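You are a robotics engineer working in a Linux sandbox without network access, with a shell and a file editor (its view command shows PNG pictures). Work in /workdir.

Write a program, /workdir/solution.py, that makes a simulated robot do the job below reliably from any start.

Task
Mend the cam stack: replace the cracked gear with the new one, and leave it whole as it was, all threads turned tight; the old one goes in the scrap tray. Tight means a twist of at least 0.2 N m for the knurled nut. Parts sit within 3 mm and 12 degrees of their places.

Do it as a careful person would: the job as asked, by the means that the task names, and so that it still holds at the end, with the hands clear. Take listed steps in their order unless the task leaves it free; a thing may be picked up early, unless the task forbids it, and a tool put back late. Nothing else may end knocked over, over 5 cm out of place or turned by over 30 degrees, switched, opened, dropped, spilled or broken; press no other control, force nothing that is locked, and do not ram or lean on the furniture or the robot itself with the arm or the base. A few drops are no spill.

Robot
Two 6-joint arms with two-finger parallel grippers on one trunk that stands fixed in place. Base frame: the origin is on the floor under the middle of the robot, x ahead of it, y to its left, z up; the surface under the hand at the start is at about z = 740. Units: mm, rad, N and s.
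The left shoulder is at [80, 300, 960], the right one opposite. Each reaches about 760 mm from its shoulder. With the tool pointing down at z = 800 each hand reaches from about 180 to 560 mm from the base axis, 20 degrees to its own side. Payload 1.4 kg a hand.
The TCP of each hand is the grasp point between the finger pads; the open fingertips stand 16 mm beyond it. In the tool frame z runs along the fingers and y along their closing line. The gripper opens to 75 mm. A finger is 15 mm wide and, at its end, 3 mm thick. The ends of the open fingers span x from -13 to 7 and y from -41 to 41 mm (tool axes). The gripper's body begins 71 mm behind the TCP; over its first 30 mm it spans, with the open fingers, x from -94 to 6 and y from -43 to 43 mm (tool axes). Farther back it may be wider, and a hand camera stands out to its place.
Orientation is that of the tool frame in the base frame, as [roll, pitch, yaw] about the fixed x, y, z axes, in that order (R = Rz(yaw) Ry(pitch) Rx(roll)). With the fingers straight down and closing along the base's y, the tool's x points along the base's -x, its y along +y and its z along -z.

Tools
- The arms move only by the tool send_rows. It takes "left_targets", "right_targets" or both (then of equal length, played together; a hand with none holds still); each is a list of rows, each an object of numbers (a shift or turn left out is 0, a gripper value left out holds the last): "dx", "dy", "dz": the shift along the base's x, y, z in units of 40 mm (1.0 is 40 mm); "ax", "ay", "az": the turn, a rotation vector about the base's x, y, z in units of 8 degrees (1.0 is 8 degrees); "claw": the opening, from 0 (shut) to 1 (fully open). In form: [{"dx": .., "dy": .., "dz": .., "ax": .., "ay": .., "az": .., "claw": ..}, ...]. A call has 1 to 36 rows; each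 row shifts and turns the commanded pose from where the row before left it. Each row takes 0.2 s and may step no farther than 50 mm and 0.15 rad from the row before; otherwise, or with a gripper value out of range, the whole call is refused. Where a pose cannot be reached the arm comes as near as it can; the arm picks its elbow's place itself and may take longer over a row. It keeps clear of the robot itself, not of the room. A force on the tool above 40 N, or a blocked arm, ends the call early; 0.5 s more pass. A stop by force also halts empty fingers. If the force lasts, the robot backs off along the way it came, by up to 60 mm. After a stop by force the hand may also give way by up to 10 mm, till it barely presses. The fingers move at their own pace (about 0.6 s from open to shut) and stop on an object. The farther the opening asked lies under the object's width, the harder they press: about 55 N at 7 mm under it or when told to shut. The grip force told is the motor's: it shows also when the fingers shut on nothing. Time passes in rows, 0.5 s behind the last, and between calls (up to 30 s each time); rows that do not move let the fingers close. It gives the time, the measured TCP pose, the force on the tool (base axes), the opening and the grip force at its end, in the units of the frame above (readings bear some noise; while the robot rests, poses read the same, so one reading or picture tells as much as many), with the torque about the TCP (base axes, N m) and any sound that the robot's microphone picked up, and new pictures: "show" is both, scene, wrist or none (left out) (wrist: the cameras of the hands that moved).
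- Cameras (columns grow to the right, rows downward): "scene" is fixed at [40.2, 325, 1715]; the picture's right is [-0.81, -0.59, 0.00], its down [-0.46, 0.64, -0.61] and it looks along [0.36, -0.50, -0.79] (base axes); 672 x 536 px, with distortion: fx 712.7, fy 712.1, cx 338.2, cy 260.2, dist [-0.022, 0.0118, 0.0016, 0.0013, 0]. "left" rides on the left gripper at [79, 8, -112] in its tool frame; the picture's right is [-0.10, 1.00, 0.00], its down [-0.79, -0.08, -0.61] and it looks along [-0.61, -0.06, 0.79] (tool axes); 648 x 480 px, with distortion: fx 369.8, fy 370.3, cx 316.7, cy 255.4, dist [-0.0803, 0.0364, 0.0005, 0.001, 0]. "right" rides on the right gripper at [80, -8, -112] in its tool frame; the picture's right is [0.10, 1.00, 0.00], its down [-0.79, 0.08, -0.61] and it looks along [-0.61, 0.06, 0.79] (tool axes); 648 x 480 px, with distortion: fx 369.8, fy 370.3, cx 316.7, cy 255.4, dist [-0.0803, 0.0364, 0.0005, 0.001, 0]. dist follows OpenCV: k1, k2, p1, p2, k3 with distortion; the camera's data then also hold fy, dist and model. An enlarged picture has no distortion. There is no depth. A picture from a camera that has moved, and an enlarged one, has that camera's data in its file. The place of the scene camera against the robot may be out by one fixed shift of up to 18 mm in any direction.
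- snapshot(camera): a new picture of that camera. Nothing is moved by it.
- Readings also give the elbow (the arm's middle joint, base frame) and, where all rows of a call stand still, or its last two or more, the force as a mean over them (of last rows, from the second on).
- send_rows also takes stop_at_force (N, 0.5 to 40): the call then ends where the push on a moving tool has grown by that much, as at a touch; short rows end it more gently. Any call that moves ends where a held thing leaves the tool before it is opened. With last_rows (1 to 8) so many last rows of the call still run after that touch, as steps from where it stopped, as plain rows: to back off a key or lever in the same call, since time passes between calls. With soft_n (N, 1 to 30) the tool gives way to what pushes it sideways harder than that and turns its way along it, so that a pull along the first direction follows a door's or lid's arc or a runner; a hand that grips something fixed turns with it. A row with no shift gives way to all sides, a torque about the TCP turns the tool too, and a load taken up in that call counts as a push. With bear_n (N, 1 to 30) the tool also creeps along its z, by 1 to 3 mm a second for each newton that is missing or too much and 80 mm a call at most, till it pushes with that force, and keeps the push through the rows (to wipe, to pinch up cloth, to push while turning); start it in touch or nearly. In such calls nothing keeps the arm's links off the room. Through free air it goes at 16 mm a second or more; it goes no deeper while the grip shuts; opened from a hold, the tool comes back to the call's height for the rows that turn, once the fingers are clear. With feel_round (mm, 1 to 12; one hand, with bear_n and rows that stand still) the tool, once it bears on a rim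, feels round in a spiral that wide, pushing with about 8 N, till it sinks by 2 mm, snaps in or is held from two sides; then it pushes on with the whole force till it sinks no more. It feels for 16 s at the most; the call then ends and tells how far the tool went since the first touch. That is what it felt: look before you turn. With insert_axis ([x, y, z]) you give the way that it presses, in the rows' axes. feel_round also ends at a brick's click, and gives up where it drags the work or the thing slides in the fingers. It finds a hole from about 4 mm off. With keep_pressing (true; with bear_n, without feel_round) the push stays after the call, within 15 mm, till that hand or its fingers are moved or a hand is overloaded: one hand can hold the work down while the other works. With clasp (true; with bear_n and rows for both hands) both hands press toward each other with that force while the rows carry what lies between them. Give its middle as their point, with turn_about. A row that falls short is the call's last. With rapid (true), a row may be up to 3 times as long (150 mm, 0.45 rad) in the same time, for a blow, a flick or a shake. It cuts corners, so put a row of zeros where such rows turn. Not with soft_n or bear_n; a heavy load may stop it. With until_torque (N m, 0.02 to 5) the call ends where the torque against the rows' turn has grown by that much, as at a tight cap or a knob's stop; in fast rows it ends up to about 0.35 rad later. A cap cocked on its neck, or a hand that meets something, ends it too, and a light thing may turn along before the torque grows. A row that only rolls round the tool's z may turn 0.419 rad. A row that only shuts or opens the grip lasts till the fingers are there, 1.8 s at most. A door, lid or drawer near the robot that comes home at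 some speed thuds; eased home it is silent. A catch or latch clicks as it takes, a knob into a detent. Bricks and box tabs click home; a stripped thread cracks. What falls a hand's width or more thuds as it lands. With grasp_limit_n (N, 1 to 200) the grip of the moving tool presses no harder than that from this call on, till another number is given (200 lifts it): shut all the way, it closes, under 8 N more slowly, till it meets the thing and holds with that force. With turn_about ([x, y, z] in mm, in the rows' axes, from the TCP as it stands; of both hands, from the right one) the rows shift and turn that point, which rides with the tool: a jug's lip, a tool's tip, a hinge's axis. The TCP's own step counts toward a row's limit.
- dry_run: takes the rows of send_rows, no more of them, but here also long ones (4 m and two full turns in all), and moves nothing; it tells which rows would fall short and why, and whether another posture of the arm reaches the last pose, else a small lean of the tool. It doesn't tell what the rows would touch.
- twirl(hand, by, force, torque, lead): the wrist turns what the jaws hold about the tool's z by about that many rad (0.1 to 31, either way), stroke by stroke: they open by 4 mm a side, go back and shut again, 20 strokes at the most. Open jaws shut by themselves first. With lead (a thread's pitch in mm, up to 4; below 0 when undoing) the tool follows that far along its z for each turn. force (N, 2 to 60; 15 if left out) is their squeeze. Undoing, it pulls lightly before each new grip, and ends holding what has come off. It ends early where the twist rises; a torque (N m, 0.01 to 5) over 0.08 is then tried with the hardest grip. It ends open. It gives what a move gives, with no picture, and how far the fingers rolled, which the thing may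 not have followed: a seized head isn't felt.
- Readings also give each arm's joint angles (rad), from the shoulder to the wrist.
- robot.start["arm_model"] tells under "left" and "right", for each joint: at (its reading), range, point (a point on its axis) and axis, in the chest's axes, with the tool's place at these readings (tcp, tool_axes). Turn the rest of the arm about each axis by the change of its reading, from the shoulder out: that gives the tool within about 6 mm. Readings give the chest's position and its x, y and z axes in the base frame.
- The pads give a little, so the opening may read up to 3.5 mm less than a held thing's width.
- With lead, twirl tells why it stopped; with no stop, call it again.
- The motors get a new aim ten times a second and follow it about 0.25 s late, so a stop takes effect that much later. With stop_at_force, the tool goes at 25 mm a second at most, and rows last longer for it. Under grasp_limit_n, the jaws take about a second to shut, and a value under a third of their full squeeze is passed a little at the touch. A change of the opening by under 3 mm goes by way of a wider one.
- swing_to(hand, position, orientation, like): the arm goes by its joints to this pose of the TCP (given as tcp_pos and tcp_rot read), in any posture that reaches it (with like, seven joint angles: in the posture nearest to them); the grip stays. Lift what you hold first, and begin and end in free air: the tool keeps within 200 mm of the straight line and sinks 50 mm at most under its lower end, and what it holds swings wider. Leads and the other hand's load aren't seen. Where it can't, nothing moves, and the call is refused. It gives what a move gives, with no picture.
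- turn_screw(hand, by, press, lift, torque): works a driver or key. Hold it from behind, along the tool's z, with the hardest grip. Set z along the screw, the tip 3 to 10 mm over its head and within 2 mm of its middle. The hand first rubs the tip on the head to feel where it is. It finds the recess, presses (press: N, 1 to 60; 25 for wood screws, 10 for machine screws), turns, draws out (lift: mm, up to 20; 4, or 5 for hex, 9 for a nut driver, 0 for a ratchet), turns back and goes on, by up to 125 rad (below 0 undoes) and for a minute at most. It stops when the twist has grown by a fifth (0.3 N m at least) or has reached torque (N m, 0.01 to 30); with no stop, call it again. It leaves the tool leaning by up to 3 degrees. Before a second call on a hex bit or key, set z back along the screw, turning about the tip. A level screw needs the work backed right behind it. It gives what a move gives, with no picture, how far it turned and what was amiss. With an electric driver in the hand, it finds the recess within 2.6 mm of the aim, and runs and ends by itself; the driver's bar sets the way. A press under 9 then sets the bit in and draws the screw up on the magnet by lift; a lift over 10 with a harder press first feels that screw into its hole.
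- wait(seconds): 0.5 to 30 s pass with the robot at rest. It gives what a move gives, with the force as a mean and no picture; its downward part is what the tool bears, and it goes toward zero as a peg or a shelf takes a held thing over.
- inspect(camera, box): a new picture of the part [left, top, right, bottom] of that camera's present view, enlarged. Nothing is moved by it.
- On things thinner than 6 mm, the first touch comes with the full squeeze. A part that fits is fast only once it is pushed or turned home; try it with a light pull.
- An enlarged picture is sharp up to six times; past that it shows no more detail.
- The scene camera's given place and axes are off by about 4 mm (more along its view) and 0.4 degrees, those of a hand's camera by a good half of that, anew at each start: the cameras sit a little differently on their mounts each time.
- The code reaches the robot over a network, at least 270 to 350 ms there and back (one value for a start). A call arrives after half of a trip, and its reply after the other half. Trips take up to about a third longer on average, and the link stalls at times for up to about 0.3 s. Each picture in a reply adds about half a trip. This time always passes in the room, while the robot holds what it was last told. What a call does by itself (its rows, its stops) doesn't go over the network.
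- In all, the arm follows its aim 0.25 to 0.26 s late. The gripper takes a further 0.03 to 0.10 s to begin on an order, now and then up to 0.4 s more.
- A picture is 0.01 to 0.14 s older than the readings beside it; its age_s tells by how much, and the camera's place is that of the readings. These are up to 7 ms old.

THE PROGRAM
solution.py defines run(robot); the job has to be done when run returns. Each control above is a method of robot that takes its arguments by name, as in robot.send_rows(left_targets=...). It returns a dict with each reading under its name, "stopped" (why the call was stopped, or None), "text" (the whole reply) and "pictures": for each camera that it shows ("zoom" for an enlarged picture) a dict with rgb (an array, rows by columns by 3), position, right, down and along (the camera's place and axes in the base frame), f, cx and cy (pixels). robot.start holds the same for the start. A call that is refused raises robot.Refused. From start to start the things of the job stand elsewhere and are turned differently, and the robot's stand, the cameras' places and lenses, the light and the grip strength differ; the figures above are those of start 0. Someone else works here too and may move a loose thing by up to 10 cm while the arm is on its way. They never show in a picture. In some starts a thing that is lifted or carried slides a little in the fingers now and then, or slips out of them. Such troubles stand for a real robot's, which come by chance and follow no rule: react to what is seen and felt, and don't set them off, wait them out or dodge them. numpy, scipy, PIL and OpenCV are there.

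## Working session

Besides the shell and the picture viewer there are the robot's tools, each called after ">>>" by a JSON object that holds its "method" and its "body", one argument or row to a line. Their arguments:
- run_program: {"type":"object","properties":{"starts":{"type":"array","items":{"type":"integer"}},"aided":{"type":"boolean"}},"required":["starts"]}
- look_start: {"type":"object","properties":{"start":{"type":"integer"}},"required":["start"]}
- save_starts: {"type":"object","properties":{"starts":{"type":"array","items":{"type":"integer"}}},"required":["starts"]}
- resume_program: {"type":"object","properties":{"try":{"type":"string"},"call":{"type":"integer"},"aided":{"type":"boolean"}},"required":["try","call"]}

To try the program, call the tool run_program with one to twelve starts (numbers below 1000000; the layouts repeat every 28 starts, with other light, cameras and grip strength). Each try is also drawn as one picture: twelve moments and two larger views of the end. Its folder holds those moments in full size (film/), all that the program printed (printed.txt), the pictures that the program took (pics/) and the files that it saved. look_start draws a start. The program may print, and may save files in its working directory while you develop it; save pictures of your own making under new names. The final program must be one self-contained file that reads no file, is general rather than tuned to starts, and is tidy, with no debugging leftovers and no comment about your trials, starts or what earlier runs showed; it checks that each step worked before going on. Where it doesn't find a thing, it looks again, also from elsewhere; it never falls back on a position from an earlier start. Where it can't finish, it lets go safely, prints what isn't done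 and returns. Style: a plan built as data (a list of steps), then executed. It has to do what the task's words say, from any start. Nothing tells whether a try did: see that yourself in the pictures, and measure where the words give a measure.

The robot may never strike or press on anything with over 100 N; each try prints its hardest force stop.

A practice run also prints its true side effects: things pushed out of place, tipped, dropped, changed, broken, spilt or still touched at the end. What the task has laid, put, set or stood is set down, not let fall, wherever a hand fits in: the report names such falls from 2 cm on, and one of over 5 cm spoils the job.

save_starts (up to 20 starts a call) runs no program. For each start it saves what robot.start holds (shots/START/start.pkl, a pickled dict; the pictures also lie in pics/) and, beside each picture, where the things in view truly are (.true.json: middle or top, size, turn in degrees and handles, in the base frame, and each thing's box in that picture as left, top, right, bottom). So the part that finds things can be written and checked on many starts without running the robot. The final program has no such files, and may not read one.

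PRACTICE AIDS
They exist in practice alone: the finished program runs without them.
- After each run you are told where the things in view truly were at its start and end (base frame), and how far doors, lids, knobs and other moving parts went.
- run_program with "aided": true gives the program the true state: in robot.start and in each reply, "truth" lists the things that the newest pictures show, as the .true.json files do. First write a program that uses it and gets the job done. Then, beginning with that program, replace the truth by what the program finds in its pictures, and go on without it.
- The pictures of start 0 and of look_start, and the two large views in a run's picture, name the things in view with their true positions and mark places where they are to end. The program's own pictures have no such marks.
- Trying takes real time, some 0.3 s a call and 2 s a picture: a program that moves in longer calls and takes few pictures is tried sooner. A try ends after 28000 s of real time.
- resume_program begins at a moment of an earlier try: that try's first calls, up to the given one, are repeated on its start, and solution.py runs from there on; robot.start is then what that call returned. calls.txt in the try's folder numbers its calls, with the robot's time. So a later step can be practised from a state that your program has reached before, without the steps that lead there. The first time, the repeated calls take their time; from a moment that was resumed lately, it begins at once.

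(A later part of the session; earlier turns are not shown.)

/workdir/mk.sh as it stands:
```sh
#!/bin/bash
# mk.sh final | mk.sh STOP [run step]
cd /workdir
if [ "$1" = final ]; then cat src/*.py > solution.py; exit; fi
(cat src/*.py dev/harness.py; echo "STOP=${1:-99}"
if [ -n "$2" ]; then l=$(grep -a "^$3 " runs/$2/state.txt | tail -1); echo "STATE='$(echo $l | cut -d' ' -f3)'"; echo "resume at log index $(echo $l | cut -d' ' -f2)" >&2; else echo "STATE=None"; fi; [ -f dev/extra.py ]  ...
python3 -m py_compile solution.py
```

```bash
cd /workdir && cat src/e_job.py
```

```text
# ---------------------------------------------------------------- the job

WORLD = np.eye(4)
HEADING = -35
HEADINGS = range(-100, 150, 5)
HOVER = TABLE + 50
SQUEEZE = 35
TIGHT = 0.35
RESTING = (30, 30, 0.3, 0.005, 0.005, 1)
THREADED = (0.4, 0.4, 0.3, 0.005, 0.005, 1)
CLIMBING = (0.25, 0.25, 3, 0.01, 0.01, 1)
HELD = (0.4, 0.4, 1, 0.015, 0.015, 1)
SPOTS = sorted(((x, y) for x in range(-204, 69, 68) for y in range(-178, 170, 68)),
               key=lambda p: np.hypot(p[0] + 70, p[1] + 130))
LOOKOUTS = [(x, y, heading) for x in (-230, -110, 10) for y, heading in ((-190, -15), (90, 15))]


@dataclass(eq=False)
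class Part:
    """A thing of the job: what it may be, the height of its top on the stack, and where it was last seen."""
    shapes: list
    seat: float = None
    X: np.ndarray = None
    lost: bool = False

    @property
    def shape(self):
        return self.shapes[0]

    @property
    def on_shaft(self):
        return not self.lost and np.hypot(*self.X[:2, 3]) < 8

    @property
    def depth(self):
        """How far down its wall the fingertips go."""
        return 9 if self.shape is NUT else min(0.56 * self.shape.height, 6.5)

    @property
    def opening(self):
        return 2 * self.shape.radius + 15


def shaft(above):
    """The bodies of what sticks out of a part whose top is at this height."""
    pieces = ((SHOULDER, tube(6.4, above, SHOULDER)), (KEY_TOP, box((-9.3, -5), (-2.3, 2.3), (above + 1, KEY_TOP))),
              (STUD_TOP - 1, tube(4.3, max(above, SHOULDER), STUD_TOP)))
    return [body for top, body in pieces if above < top]


def spare_stud(T):
    """T, or so much higher that the gripper's underside stays off the stud."""
    return raised(T, max(0, UNDERSIDE + 2 - apply(inv(T), (0, 0, STUD_TOP))[2]))


def about(A, B, mm, degrees):
    d = offset(A, B)
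    return norm(d[:3]) < mm and norm(d[3:]) < rad(degrees)


class Job:
    def __init__(self, robot):
        self.arm = Arm(robot)
        stacked = lambda shapes, seat: Part(list(shapes), seat, flat(0, 0, seat))
        self.old, self.plate, self.nut = stacked([OLD_GEAR], 790), stacked([PLATE], 858), stacked([NUT], 872.5)
        self.cams = [stacked(CAMS, seat) for seat in range(800, 851, 10)]
        self.new, self.tray = Part([NEW_GEAR], 790, WORLD, True), Part([TRAY], None, WORLD, True)
        self.parts = [self.old, self.new, *self.cams, self.plate, self.nut, self.tray]
        self.held = self.grip = None
        self.lean = 10
        self.taken_spots = []

    # ------------------------------------------------------------ seeing

    def top(self):
        return max((p for p in self.parts if p.on_shaft and p is not self.held), key=lambda p: p.X[2, 3], default=None)

    def measure(self, view, shape, X, spread, reach=8, turned=15):
        """Where a thing is that should be at X to within spread, or None. What stands still also teaches the arm."""
        view = view.without(WORLD, shaft(X[2, 3] if np.hypot(*X[:2, 3]) < 8 else BOSS))
        guess, score = spot_part(view, shape, X, reach, turned)
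        if score < 0.3:
            return None
        fit = fit_part(view, shape, guess)
        if fit.share < 0.5 or fit.count < 60:
            return None
        X = X @ flat(0, 0, 0, yaw_of(inv(X) @ fit.X))
        if spread is not HELD:
            self.arm.learn(view, fit, X, spread)
        return blend(X, spread, fit)

    def less_stack(self, view):
        top = self.top()
        return view.without(WORLD, [tube(26, BASE_TOP + 10, top.X[2, 3] if top else BOSS), *shaft(BOSS)])

    def sight_base(self, view, reach=0):
        X = flat(0, 0, BASE_TOP)
        guess, score = spot_base(view, X, reach) if reach else (X, 1)
        fit = fit_base(view if reach else self.less_stack(view), guess)
        if score > 0.2 and fit.count > 25 and fit.share > 0.45:
            self.arm.learn(view, fit, X, np.r_[[0.2] * 3, [0.001] * 3], trusted=True)
            return True

    def sight(self):
        """Look, and correct the grip and the arm by what shows. Returns the view less the hand and its load."""
        view = self.arm.view()
        if self.held:
            shape, X = self.held.shape, self.arm.tool() @ self.grip
            seen = self.measure(view, shape, X, HELD)
            if seen is None:
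                seen = self.measure(view, shape, X, HELD, 16, 180)
            if seen is not None:
                X, self.grip = seen, inv(self.arm.tool()) @ seen
            view = view.without(X, [shape.body])
        self.sight_base(view)
        return view

    def identify(self, view, part):
        """Tell which of the cams this is, so that it goes back where it was."""
        scores = [spot_part(view.without(WORLD, shaft(part.seat)), shape, part.X, 8, 15)[1] for shape in part.shapes]
        if max(scores) > 0.4:
            part.shapes = [part.shapes[np.argmax(scores)]]
            for other in self.cams:
                other.shapes = [shape for shape in other.shapes if other is part or shape is not part.shape]

    def seen(self, view, part, guesses, reach=8, turned=15):
        """Whether the part shows at one of these (pose, spread) guesses; if so, note where."""
        for X, spread in guesses:
            X = self.measure(view, part.shape, X, spread, reach, turned)
            if X is not None:
                part.X, part.lost = X, False
                return True
        return False

    def seen_again(self, view, part):
        """Whether the part is still about where it was."""
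        if len(part.shapes) > 1:
            self.identify(view, part)
        if not part.on_shaft:
            return self.seen(self.less_stack(view), part, [(part.X, RESTING)], 14, 20)
        X = flat(0, 0, part.X[2, 3], yaw_of(part.X))
        fixed = part.shape is not NUT and abs(X[2, 3] - part.seat) < 2
        return len(part.shapes) == 1 and self.seen(view, part, [(flat(0, 0, part.seat), THREADED) if fixed else (X, CLIMBING)])

    def find(self, part):
        """Search from here, then from places ever farther from where the part was last."""
        shape, false = part.shape, []
        part.lost = True
        lookouts = sorted(LOOKOUTS, key=lambda p: np.hypot(p[0] + 40 - part.X[0, 3], p[1] - part.X[1, 3]))
        if part.seat and np.hypot(*part.X[:2, 3]) < 40:
            lookouts.insert(0, (0, 0, HEADING))
        for lookout in (None, *lookouts):
            if lookout:
                self.travel(hand_at((*lookout[:2], 930 if any(lookout[:2]) else 905), lookout[2], self.lean))
            view = self.sight()
            if lookout == (0, 0, HEADING):
                feet = (part.seat - shape.height, part.seat - shape.height + 8, KEY_TOP, SHOULDER, THREAD_TOP, STUD_TOP)
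                if self.seen(view, part, [(flat(0, 0, foot + shape.height), CLIMBING) for foot in feet if foot >= feet[0]], 6, 180):
                    return
            middle = apply(self.arm.tool(), TIP)[:2] + 40 * self.arm.tool()[:2, 0] * -1
            view = self.less_stack(view).without(WORLD, [*false, box((-300, 400), (KIT_BORDER + 40, 700), [TABLE])])
            X, score = spot_part(view, shape, flat(*middle, TABLE + shape.height), 200, 180)
            if score > 0.35:
                self.travel(self.choose((abs(h) + 3 * lean, hand_at((*X[:2, 3], HOVER + shape.radius), h, lean))
                                        for h in HEADINGS for lean in (self.lean, 2, 22)), None if self.held else OPEN)
                if self.seen(self.less_stack(self.sight()), part, [(raised(X, z), RESTING) for z in (0, 8)], 20, 180):
                    return
                false.append(apply(X, shape.body))
        raise Trouble(f"the {shape.name} is nowhere to be seen")

    # ------------------------------------------------------------ moving

    def room(self, points, skip=()):
        """How far these points keep from the known things, each taken as an upright block with round corners."""
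        blocks = [(WORLD, (0, 0), 27, STUD_TOP), (flat(8, 0, 0), (45, 62), 0, BASE_TOP), (flat(36, 0, 0), (9, 55), 0, POST_TOP)]
        for part in self.parts:
            if not (part.lost or part.on_shaft or part is self.held or part in skip):
                size = (TRAY.rim.max(0)[:2], 0) if part is self.tray else ((0, 0), part.shape.radius)
                blocks.append((flat(*part.X[:2, 3], 0, yaw_of(part.X)), *size, part.X[2, 3]))
        gaps = []
        for X, half, radius, top in blocks:
            P = apply(inv(X), points)
            gaps.append(np.maximum(norm(np.maximum(abs(P[:, :2]) - half, 0), axis=1) - radius, P[:, 2] - top).min())
        return min(gaps)

    def outline(self, gap):
        """Points on the hand, its camera and its load, in the tool's frame."""
        body = box(np.linspace(-97, 12, 6), np.linspace(-50, 50, 5), [UNDERSIDE])
        camera = MOUNT[:3, 3] + box((-25, 0, 28), (-25, 0, 25), (-25, 25))
        load = apply(self.grip, self.held.shape.body) if self.held else np.zeros((0, 3))
        return np.r_[np.reshape(fingers(gap), (-1, 3)), body, camera, load]

    def choose(self, options, gap=OPEN, skip=()):
        """The cheapest of these (cost, pose) that the hand can take, if possible with room to spare."""
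        poses, outline = [T for _, T in sorted(options, key=lambda option: option[0])], self.outline(gap)
        for least in (7, 1):
            for T in poses:
                if self.room(apply(T, outline), skip) > least and self.arm.reaches(T) and self.arm.reaches(raised(T, 35)):
                    return T
        raise Trouble("the hand has no room or reach")

    def check(self, stopped):
        if self.held and self.arm.gap < 2 * self.held.shape.radius - 11:
            part, self.held = self.held, None
            part.X, part.lost = self.arm.tool() @ self.grip, True
            raise Trouble(f"the {part.shape.name} slipped from the fingers")
        if stopped:
            raise Trouble(stopped)

    def travel(self, goal, gap=None):
        """Up, across at the least height that clears all things, and down."""
        arm = self.arm
        start, outline = arm.tool(), self.outline(gap or arm.gap)
        for height in np.arange(HOVER, 960, 12):
            up, over = (raised(T, max(0, height - tip_height(T))) for T in (start, goal))
            ends = [arm.links.within(arm.joints(T)) for T in (up, over)]
            count = int(max(norm(offset(up, over)[:3]) / 40, norm(offset(up, over)[3:]) / 0.13)) + 1
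            if all(self.room(apply(arm.true(q, arm.x), outline)) > 7 for q in np.linspace(*ends, 4 * count + 1)):
                break
        rise = int((up[2, 3] - start[2, 3]) / 30) + 1
        way = [arm.reading(between(start, up, (k + 1) / rise)) for k in range(rise)]
        self.check(arm.send(way + [arm.links.forward(q) for q in np.linspace(*ends, count + 1)[1:]], gap))
        self.check(arm.glide(goal, 25))

    def settle(self, goal, within=1.0, tries=3, step=8):
        """Go to the goal by the readings. Returns how far the hand stays off it."""
        for _ in range(tries):
            if norm(self.arm.miss(goal) * (1, 1, 0.8)) < within:
                break
            self.check(self.arm.glide(goal, step))
        return self.arm.miss(goal)

    def release(self):
        part, self.held = self.held, None
        part.X = self.arm.tool() @ self.grip
        self.check(self.arm.send([], part.opening))

    # ------------------------------------------------------------ taking and placing

    def grasp_for(self, part):
        """The hand's pose on a part, so that it will have the usual heading when the keyway faces the key."""
        yaw = yaw_of(part.X)

        def grasp(heading, lean):
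            return part.X @ hand_at((0, 0, -part.depth), heading - yaw, lean)

        if part.on_shaft:
            steep = part is self.old or grasp(HEADING, self.lean)[2, 3] < spare_stud(grasp(HEADING, self.lean))[2, 3] - 2.5
            return spare_stud(grasp(0, 33) if steep else grasp(HEADING, self.lean))
        wanted = HEADING + (yaw if part.shape.keyed else 0)
        options = ((abs(wrap(h - wanted)) + 4 * abs(more), grasp(h, self.lean + more))
                   for h in HEADINGS for more in (0, 4, -4, 9, -9))
        return self.choose(options, part.opening, (part, self.tray) if self.in_tray(part) else (part,))

    def take(self, part):
        arm = self.arm
        if self.held is part:
            return
        looked = False
        for _ in range(5):
            if part.lost:
                self.find(part)
            T = self.grasp_for(part)
            hover = raised(T, part.depth + 14 if part.on_shaft else HOVER - TABLE - 10)
            if looked and about(hover, arm.tool(), 9, 12):
                break
            self.travel(hover, part.opening)
            looked = self.seen_again(self.sight(), part)
            part.lost = not looked
        else:
            raise Trouble(f"the {part.shape.name} is not where it seemed to be")
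        self.settle(T, 1.2)
        self.check(arm.send([], 0, grasp_limit_n=SQUEEZE))
        if abs(arm.gap - 2 * part.shape.radius + 2) > 7 or not self.seen_again(self.sight(), part):
            part.lost = True
            raise Trouble(f"the fingers missed the {part.shape.name}")
        depth = -apply(inv(part.X) @ arm.tool(), TIP)[2]
        if not 2.5 < depth < part.shape.height - 1:
            raise Trouble(f"the fingers came to the wrong height on the {part.shape.name}")
        self.held, self.grip = part, inv(arm.tool()) @ part.X
        if part.on_shaft:
            self.draw_off()

    def draw_off(self):
        """Lift the held part off the shaft."""
        part, T = self.held, self.arm.tool()
        X = T @ self.grip
        goal = flat(-X[0, 3], -X[1, 3], STUD_TOP + 9 + part.shape.height - X[2, 3]) @ T
        self.check(self.arm.glide(goal, 9))
        if self.arm.miss(goal)[2] > 4 and self.settle(goal)[2] > 4:
            self.release()
            part.lost = True
            raise Trouble(f"the {part.shape.name} sticks on the shaft")

    def held_at(self, x, y, top, heading):
        """The hand's pose, with that heading, that holds the part level with its top at this place."""
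        return flat(x, y, top, heading - heading_of(inv(self.grip))) @ inv(self.grip)

    def preview(self, T):
        """Go where the camera sees past the load to the place under T, and look."""
        ahead = -T[:2, 0] / norm(T[:2, 0])
        self.travel(flat(*(22 * ahead), HOVER + 5 - tip_height(T)) @ T)
        return self.less_stack(self.sight())

    def set_down(self, x, y, floor, heading):
        part = self.held
        T = self.held_at(x, y, floor + part.shape.height, heading)
        self.check(self.arm.glide(raised(T, 25), 12))
        miss = self.settle(raised(T, -1), 1.5, 2)
        if miss[2] < -6:
            raise Trouble(f"the {part.shape.name} meets something")
        self.release()
        part.X = flat(*part.X[:2, 3], floor + part.shape.height, yaw_of(part.X))
        self.check(self.arm.glide(raised(T, 40), 20))
        part.lost = not self.seen_again(self.sight(), part)

    def park(self):
        """Set the held part down on a free spot of the mat, turned for an easy grip later."""
        part = self.held
        wanted = heading_of(inv(self.grip)) if part.shape.keyed else HEADING
        for x, y in SPOTS:
            later = hand_at((x, y, TABLE + 5), HEADING, self.lean)
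            if self.room([(x, y, TABLE)]) < 41 or self.room(apply(later, self.outline(OPEN))) < 7 or not self.arm.reaches(later):
                continue
            top = TABLE + part.shape.height
            T = self.choose((abs(wrap(h - wanted)), self.held_at(x, y, top, h)) for h in HEADINGS)
            if is_free(self.preview(T), flat(x, y, TABLE), 35):
                return self.set_down(x, y, TABLE, heading_of(T))
        raise Trouble("there is no free spot on the mat")

    def in_tray(self, part):
        inside = TRAY.rim.max(0)[:2] - 20
        return not (part.lost or self.tray.lost) and (abs(apply(inv(self.tray.X), part.X[:3, 3])[:2]) < inside).all()

    def threading_pose(self, foot, yaw=0):
        """The hand's pose that holds the part on the shaft's axis with its foot at this height."""
        heading = heading_of(inv(self.grip)) if self.held.shape.keyed else HEADING
        return self.held_at(0, 0, foot + self.held.shape.height, heading + yaw)

    def grip_suits(self):
        T = self.threading_pose(STUD_TOP + 7)
        return abs(heading_of(T) - HEADING) < 27 and self.arm.reaches(T) and -T[2, 2] > np.cos(rad(25))

    def align(self, foot, yaw=0):
        """Bring the held part over the shaft's axis, by sight."""
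        for _ in range(4):
            self.sight_top(self.sight())
            goal = self.threading_pose(foot, yaw)
            if norm(self.arm.miss(goal) * (1, 1, 0.3)) < 0.7 and about(goal, self.arm.tool(), 5, 2):
                break
            self.check(self.arm.glide(goal, 5))
            self.settle(goal, 0.6)

    def sight_top(self, view):
        top = self.top()
        if top and len(top.shapes) == 1:
            self.seen_again(view, top)

    def lower_past(self, edge, foot):
        """Lower the held part's foot past an edge of the shaft. Returns the yaw at which it went."""
        part = self.held
        for yaw in (0, 0, 7, -7, 0, 14, -14) if edge == KEY_TOP else (0,) * 6:
            if self.settle(self.threading_pose(foot, yaw), 1.5, 2, 5)[2] > -3:
                return yaw
            view = self.arm.view()
            self.sight_base(view.without(self.arm.tool() @ self.grip, [part.shape.body]))
            X = self.arm.tool() @ self.grip
            if abs(X[2, 3] - part.shape.height - edge) < 2.5:
                X = self.measure(view, part.shape, raised(X, edge + part.shape.height - X[2, 3]), (3, 3, 0.3, 0.02, 0.02, 1))
                self.grip = self.grip if X is None else inv(self.arm.tool()) @ X
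            self.settle(self.threading_pose(edge + 4), 1)
            self.align(edge + 3)
        self.draw_off()
        self.park()
        raise Trouble(f"the {part.shape.name} does not go onto the shaft")

    # ------------------------------------------------------------ turning the nut

    def sweep(self):
        """The lean, and the first and last heading, of the widest stroke about the stud."""
        runs = []
        for lean in (8, 11, 5, 14):
            free = "".join("x" if all(self.arm.reaches(hand_at((0, 0, z), h, lean)) for z in (861, 879)) else " " for h in HEADINGS)
            run = max(free.split(" "), key=len)
            first = HEADINGS[free.index(run)]
            runs.append((min(len(run), 34), -abs(lean - 8), lean, first, first + 5 * len(run) - 5))
        return max(runs)[2:]

    def close_on_nut(self, heading, lean, force):
        """Turn the open hand back to this heading, look at the nut and grip it."""
        arm, nut = self.arm, self.nut

        def grasp(heading, above=0):
            return hand_at((0, 0, nut.X[2, 3] - nut.depth + above), heading, lean)

        if norm(arm.miss(grasp(heading_of(arm.tool())))) < 14:
            headings = np.linspace(heading_of(arm.tool()), heading, 11)
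            self.check(arm.send([arm.reading(grasp(h, 3)) for h in headings], nut.opening, rapid=True))
        else:
            self.travel(grasp(heading, nut.depth + 12), nut.opening)
        if not self.seen_again(self.sight(), nut):
            raise Trouble("the nut is not to be seen")
        self.settle(grasp(heading), 1.5, 2)
        self.check(arm.send([], 0, grasp_limit_n=force))
        if abs(arm.gap - 25) > 4:
            raise Trouble("the fingers missed the nut")

    def stroke(self, first, last, lean, push, **options):
        """Turn the gripped nut from one heading to the other, following its thread."""
        arm = self.arm
        height = tip_height(arm.tool()) - push
        headings = np.linspace(first, last, int(abs(last - first) / (20 if options.get("rapid") else 8)) + 2)[1:]
        return arm.send([arm.reading(hand_at((0, 0, height + PITCH * (h - first) / 360), h, lean)) for h in headings], **options)

    # ------------------------------------------------------------ the steps

    def survey(self):
        """Find the stack, and learn the arm's errors from several sides of it."""
        arm = self.arm
        for place in (None, (-60, 0), (-60, -120), (-60, 120), (-160, 0)):
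            if place:
                self.travel(hand_at((*place, 960), 0, 15))
            if self.sight_base(arm.view(), 200):
                break
        else:
            raise Trouble("the stack is nowhere to be seen")
        for x, y, z, heading, lean in ((-70, 0, 940, 0, 5), (-20, 20, 905, -45, 10), (-10, -20, 905, 70, 8), (0, 0, 900, 110, 10)):
            self.travel(hand_at((x, y, z), heading, lean))
            view = arm.view()
            if not (self.sight_base(view, 40) and self.sight_base(view)):
                raise Trouble("the stack's base is not to be seen")
            self.seen(view, self.nut, [(flat(0, 0, self.nut.seat), THREADED)])
        self.lean = next((lean for lean in (10, 13, 16) if arm.reaches(hand_at((0, 0, 892), HEADING, lean - 1))), 19)

    def unscrew(self):
        arm, nut = self.arm, self.nut
        lean, first, last = self.sweep()
        for _ in range(40):
            seated = nut.X[2, 3] < nut.seat + 1
            self.close_on_nut(first, lean, 35 if seated else 15)
            grip = inv(arm.tool()) @ nut.X
            self.stroke(first, last, lean, -1, **({"until_torque": 1.5} if seated else {"rapid": True}))
            nut.X = raised(nut.X, PITCH * (heading_of(arm.tool()) - first) / 360)
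            if nut.X[2, 3] > THREAD_TOP + NUT.height - 2.5:
                before = arm.tool()
                arm.glide(raised(before, 8), 5)
                if arm.tool()[2, 3] > before[2, 3] + 3.5 and arm.gap > 20:
                    self.held, self.grip = nut, grip
                    return self.draw_off()
                arm.glide(before, 8)
        raise Trouble("the nut does not come off")

    def set_aside(self, part):
        self.take(part)
        self.park()

    def scrap(self, part):
        tray = self.tray
        if not self.held and self.in_tray(part):
            return
        self.take(part)
        for _ in range(4):
            if tray.lost:
                self.find(tray)
            X, floor = tray.X, TABLE + 4
            T = self.choose(((abs(h), self.held_at(*X[:2, 3], floor + part.shape.height, h)) for h in HEADINGS), skip=(tray,))
            tray.lost = not self.seen_again(self.preview(T), tray)
            if not tray.lost and about(X, tray.X, 10, 20):
                self.set_down(*tray.X[:2, 3], floor, heading_of(T))
                break
        if self.held or not self.in_tray(part):
            raise Trouble(f"the {part.shape.name} is not in the tray")

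    def fit(self, part):
        """Thread a part onto the shaft and lower it to its seat; the nut, to the start of the thread."""
        seat = THREAD_TOP if part is self.nut else part.seat - part.shape.height
        for _ in range(4):
            self.take(part)
            if self.grip_suits():
                break
            self.park()
        else:
            raise Trouble(f"no grip on the {part.shape.name} suits the shaft")
        self.travel(self.threading_pose(STUD_TOP + 9))
        self.align(STUD_TOP + 4)
        yaw = 0
        for edge in (STUD_TOP, SHOULDER, KEY_TOP):
            if edge > seat:
                yaw = self.lower_past(edge, max(edge - 6, seat))
        self.settle(spare_stud(self.threading_pose(seat - 1, yaw)), 1.5, 2)
        self.release()
        self.check(self.arm.glide(raised(self.arm.tool(), 14)))
        part.X = flat(0, 0, seat + part.shape.height)
        if not self.seen(self.sight(), part, [(part.X, CLIMBING)]) or abs(part.X[2, 3] - part.shape.height - seat) > 2:
            part.lost = True
            raise Trouble(f"the {part.shape.name} is not on its seat")

    def tighten(self):
        arm, nut = self.arm, self.nut
        lean, last, first = self.sweep()
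        for _ in range(45):
            near = nut.X[2, 3] < nut.seat + 2
            self.close_on_nut(first, lean, 28 if near else 12)
            stopped = self.stroke(first, last, lean, 3, **({"until_torque": TIGHT} if near else {"rapid": True}))
            nut.X = raised(nut.X, PITCH * (heading_of(arm.tool()) - first) / 360)
            if near and stopped and "torque" in stopped:
                return
        raise Trouble("the nut does not get tight")

    def withdraw(self):
        self.travel(hand_at((-150, -60, 930), 0, self.lean), OPEN)

    def recover(self):
        """After a trouble: empty fingers open, so that nothing is dragged along."""
        if not self.held:
            self.arm.send([], 68)


def plan(job):
    """The steps in their order: (what it does, the method, its arguments)."""
    return [("find the stack", job.survey),
            ("find the new gear", job.find, job.new),
            ("find the scrap tray", job.find, job.tray),
            ("unscrew the nut", job.unscrew),
            ("set the nut aside", job.set_aside, job.nut),
            ("set the pressure plate aside", job.set_aside, job.plate),
            *((f"set cam {k + 1} aside", job.set_aside, cam) for k, cam in reversed(list(enumerate(job.cams)))),
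            ("scrap the cracked gear", job.scrap, job.old),
            ("fit the new gear", job.fit, job.new),
            *((f"fit cam {k + 1}", job.fit, cam) for k, cam in enumerate(job.cams)),
            ("fit the pressure plate", job.fit, job.plate),
            ("put the nut on", job.fit, job.nut),
            ("tighten the nut", job.tighten),
            ("clear the hand", job.withdraw)]


def attempt(job, name, step, *arguments):
    for _ in range(5):
        try:
            step(*arguments)
            return True
        except Trouble as trouble:
            print(f"{name}: {trouble}")
            job.recover()
    return False


def run(robot):
    job = Job(robot)
    steps = plan(job)
    for k, step in enumerate(steps):
        if not attempt(job, *step):
            if job.held:
                attempt(job, "let go", job.park)
            attempt(job, *steps[-1])
            print("Not done:", "; ".join(name for name, *_ in steps[k:]))
            return
    print("The cam stack is mended.")
```

```bash
cd /workdir && ./mk.sh 6 && ls runs && ls dev
```

```text
003_start2
004_start10
004_start2
004_start5
005_start10
005_start5
006_start5
007_start10
007_start5
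008_start5
009_start5
arm0.py
cal.py
harness.py
kin.py
lib.py
p1.py
p2.py
p3.py
p4.py
p5.py
p6.py
probe_base.py
state.py
vis.py
```

View /workdir/start0/pics/000_scene.png

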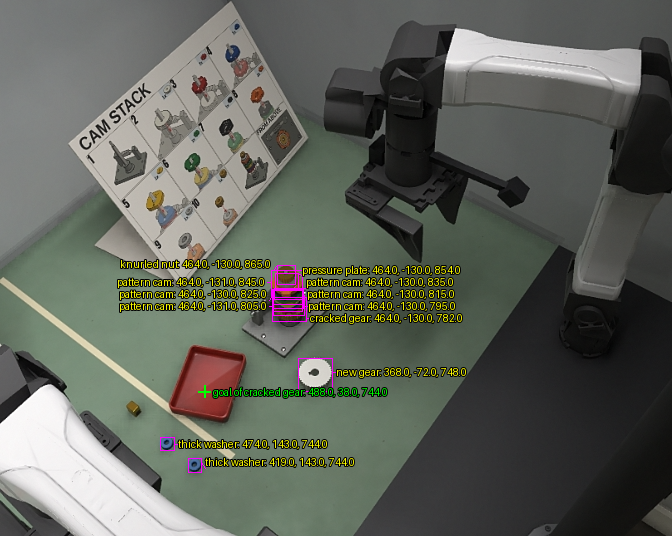

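>>> {"method": "run_program", "body": {
  "starts": [0,5,10],
  "aided": true
}}

```text
start 0: the program ran to its end; ended at 265 s after 143 calls; force stops 0; side effects: none; picture: runs/010_start0/film.png
truly, at the start (base frame, mm): new gear middle [368.0, -72.0, 748.0], turned 138.0 degrees; pattern cam middle [464.0, -130.0, 795.0], turned -90.0 degrees; pattern cam middle [464.0, -131.0, 805.0], turned -90.0 degrees; pattern cam middle [464.0, -130.0, 815.0], turned -90.0 degrees; pattern cam middle [464.0, -130.0, 825.0], turned -90.0 degrees; pattern cam middle [464.0, -130.0, 835.0], turned -90.0 degrees; pattern cam middle [464.0, -131.0, 845.0], turned -90.0 degrees; pressure plate middle [464.0, -130.0, 854.0], turned -90.0 degrees; knurled nut middle [464.0, -130.0, 865.0], turned -90.0 degrees; cracked gear middle [464.0, -130.0, 782.0], turned -90.0 degrees; scrap top [488.0, 38.0, 744.0], turned -65.0 degrees; top end bell middle [449.0, 250.0, 764.0], turned -90.0 degrees; thick washer middle [419.0, 143.0, 744.0], turned -90.0 degrees; thick washer middle [474.0, 143.0, 744.0], turned -90.0 degrees; thumb nut middle [549.0, 310.0, 747.0], turned -90.0 degrees; thumb nut middle [549.0, 250.0, 747.0], turned -90.0 degrees
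truly, at the end (base frame, mm): new gear middle [368.0, -72.0, 748.0], turned 138.0 degrees; pattern cam middle [464.0, -130.0, 795.0], turned -89.0 degrees; pattern cam middle [464.0, -132.0, 805.0], turned -89.0 degrees; pattern cam middle [464.0, -130.0, 815.0], turned -89.0 degrees; pattern cam middle [464.0, -130.0, 825.0], turned -82.0 degrees; pattern cam middle [464.0, -130.0, 835.0], turned -82.0 degrees; pattern cam middle [464.0, -131.0, 845.0], turned -83.0 degrees; pressure plate middle [464.0, -130.0, 854.0], turned -83.0 degrees; knurled nut middle [396.0, -239.0, 747.0], turned 180.0 degrees; cracked gear middle [464.0, -130.0, 782.0], turned -89.0 degrees; scrap top [488.0, 38.0, 744.0], turned -65.0 degrees; top end bell middle [449.0, 250.0, 764.0], turned -90.0 degrees; thick washer middle [419.0, 143.0, 744.0], turned -90.0 degrees; scrap tray middle [488.0, 38.0, 751.0], turned -65.0 degrees; thick washer middle [474.0, 143.0, 744.0], turned -90.0 degrees; thumb nut middle [549.0, 310.0, 747.0], turned -90.0 degrees
set the pressure plate aside: the fingers came to the wrong height on the pressure plate
set the pressure plate aside: the fingers missed the pressure plate
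set the pressure plate aside: the hand has no room or reach
set the pressure plate aside: the fingers missed the pressure plate
set the pressure plate aside: the fingers came to the wrong height on the pressure plate
Not done: set the pressure plate aside; set cam 6 aside; set cam 5 aside; set cam 4 aside; set cam 3 aside; set cam 2 aside; set cam 1 aside; scrap the cracked gear; fit the new gear; fit cam 1; fit cam 2; fit cam 3; fit cam 4; fit cam 5; fit cam 6; fit the pressure plate; put the nut on; tighten the nut; clear the hand
END t 265 wall 344

start 5: the program ran to its end; ended at 54 s after 32 calls; force stops 0; side effects: none; picture: runs/010_start5/film.png
truly, at the start (base frame, mm): new gear middle [316.0, 49.0, 748.0], turned 124.0 degrees; pattern cam middle [464.0, -80.0, 795.0], turned -90.0 degrees; pattern cam middle [464.0, -81.0, 805.0], turned -90.0 degrees; pattern cam middle [464.0, -80.0, 815.0], turned -90.0 degrees; pattern cam middle [464.0, -80.0, 825.0], turned -90.0 degrees; pattern cam middle [464.0, -80.0, 835.0], turned -90.0 degrees; pattern cam middle [464.0, -81.0, 845.0], turned -90.0 degrees; pressure plate middle [464.0, -80.0, 854.0], turned -90.0 degrees; knurled nut middle [464.0, -80.0, 865.0], turned -90.0 degrees; cracked gear middle [464.0, -80.0, 782.0], turned -90.0 degrees; scrap top [532.0, 90.0, 744.0], turned -116.0 degrees; top end bell middle [449.0, 300.0, 764.0], turned -90.0 degrees; thick washer middle [419.0, 193.0, 744.0], turned -90.0 degrees; thick washer middle [474.0, 193.0, 744.0], turned -90.0 degrees; thumb nut middle [549.0, 300.0, 747.0], turned -90.0 degrees; brush cartridge middle [549.0, 240.0, 750.0], turned -90.0 degrees
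truly, at the end (base frame, mm): new gear middle [316.0, 49.0, 748.0], turned 124.0 degrees; pattern cam middle [464.0, -80.0, 795.0], turned -90.0 degrees; pattern cam middle [464.0, -82.0, 805.0], turned -90.0 degrees; pattern cam middle [464.0, -80.0, 815.0], turned -90.0 degrees; pattern cam middle [464.0, -80.0, 825.0], turned -90.0 degrees; pattern cam middle [464.0, -80.0, 835.0], turned -90.0 degrees; pattern cam middle [464.0, -81.0, 845.0], turned -90.0 degrees; pressure plate middle [464.0, -80.0, 854.0], turned -90.0 degrees; knurled nut middle [464.0, -80.0, 865.0], turned -90.0 degrees; cracked gear middle [464.0, -80.0, 782.0], turned -90.0 degrees; scrap top [532.0, 90.0, 744.0], turned -116.0 degrees; top end bell middle [449.0, 300.0, 764.0], turned -90.0 degrees; thick washer middle [419.0, 193.0, 744.0], turned -90.0 degrees; thick washer middle [474.0, 193.0, 744.0], turned -90.0 degrees; thumb nut middle [549.0, 300.0, 747.0], turned -90.0 degrees; scrap tray middle [532.0, 90.0, 751.0], turned -116.0 degrees
find the scrap tray: the hand has no room or reach
find the scrap tray: the hand has no room or reach
find the scrap tray: the hand has no room or reach
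find the scrap tray: the hand has no room or reach
find the scrap tray: the hand has no room or reach
Not done: find the scrap tray; unscrew the nut; set the nut aside; set the pressure plate aside; set cam 6 aside; set cam 5 aside; set cam 4 aside; set cam 3 aside; set cam 2 aside; set cam 1 aside; scrap the cracked gear; fit the new gear; fit cam 1; fit cam 2; fit cam 3; fit cam 4; fit cam 5; fit cam 6; fit the pressure plate; put the nut on; tighten the nut; clear the hand
END t 54 wall 73

start 10: the program ran to its end; ended at 47 s after 29 calls; force stops 0; side effects: none; picture: runs/010_start10/film.png
truly, at the start (base frame, mm): new gear middle [349.0, -2.0, 748.0], turned -137.0 degrees; pattern cam middle [464.0, -130.0, 795.0], turned -90.0 degrees; pattern cam middle [464.0, -131.0, 805.0], turned -90.0 degrees; pattern cam middle [464.0, -130.0, 815.0], turned -90.0 degrees; pattern cam middle [464.0, -130.0, 825.0], turned -90.0 degrees; pattern cam middle [464.0, -130.0, 835.0], turned -90.0 degrees; pattern cam middle [464.0, -131.0, 845.0], turned -90.0 degrees; pressure plate middle [464.0, -130.0, 854.0], turned -90.0 degrees; knurled nut middle [464.0, -130.0, 865.0], turned -90.0 degrees; cracked gear middle [464.0, -130.0, 782.0], turned -90.0 degrees; scrap top [526.0, 47.0, 744.0], turned -82.0 degrees; top end bell middle [449.0, 250.0, 764.0], turned -90.0 degrees; thick washer middle [419.0, 143.0, 744.0], turned -90.0 degrees; thick washer middle [474.0, 143.0, 744.0], turned -90.0 degrees; thumb nut middle [549.0, 310.0, 747.0], turned -90.0 degrees; thumb nut middle [549.0, 250.0, 747.0], turned -90.0 degrees
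truly, at the end (base frame, mm): new gear middle [349.0, -2.0, 748.0], turned -137.0 degrees; pattern cam middle [464.0, -130.0, 795.0], turned -90.0 degrees; pattern cam middle [464.0, -131.0, 805.0], turned -90.0 degrees; pattern cam middle [464.0, -130.0, 815.0], turned -90.0 degrees; pattern cam middle [464.0, -130.0, 825.0], turned -90.0 degrees; pattern cam middle [464.0, -130.0, 835.0], turned -90.0 degrees; pattern cam middle [464.0, -131.0, 845.0], turned -90.0 degrees; pressure plate middle [464.0, -130.0, 854.0], turned -90.0 degrees; knurled nut middle [464.0, -130.0, 865.0], turned -90.0 degrees; cracked gear middle [464.0, -130.0, 782.0], turned -90.0 degrees; scrap top [526.0, 47.0, 744.0], turned -82.0 degrees; top end bell middle [449.0, 250.0, 764.0], turned -90.0 degrees; thick washer middle [419.0, 143.0, 744.0], turned -90.0 degrees; thick washer middle [474.0, 143.0, 744.0], turned -90.0 degrees; thumb nut middle [549.0, 310.0, 747.0], turned -90.0 degrees; thumb nut middle [549.0, 250.0, 747.0], turned -90.0 degrees
find the scrap tray: the hand has no room or reach
find the scrap tray: the hand has no room or reach
find the scrap tray: the hand has no room or reach
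find the scrap tray: the hand has no room or reach
find the scrap tray: the hand has no room or reach
Not done: find the scrap tray; unscrew the nut; set the nut aside; set the pressure plate aside; set cam 6 aside; set cam 5 aside; set cam 4 aside; set cam 3 aside; set cam 2 aside; set cam 1 aside; scrap the cracked gear; fit the new gear; fit cam 1; fit cam 2; fit cam 3; fit cam 4; fit cam 5; fit cam 6; fit the pressure plate; put the nut on; tighten the nut; clear the hand
END t 47 wall 61
```

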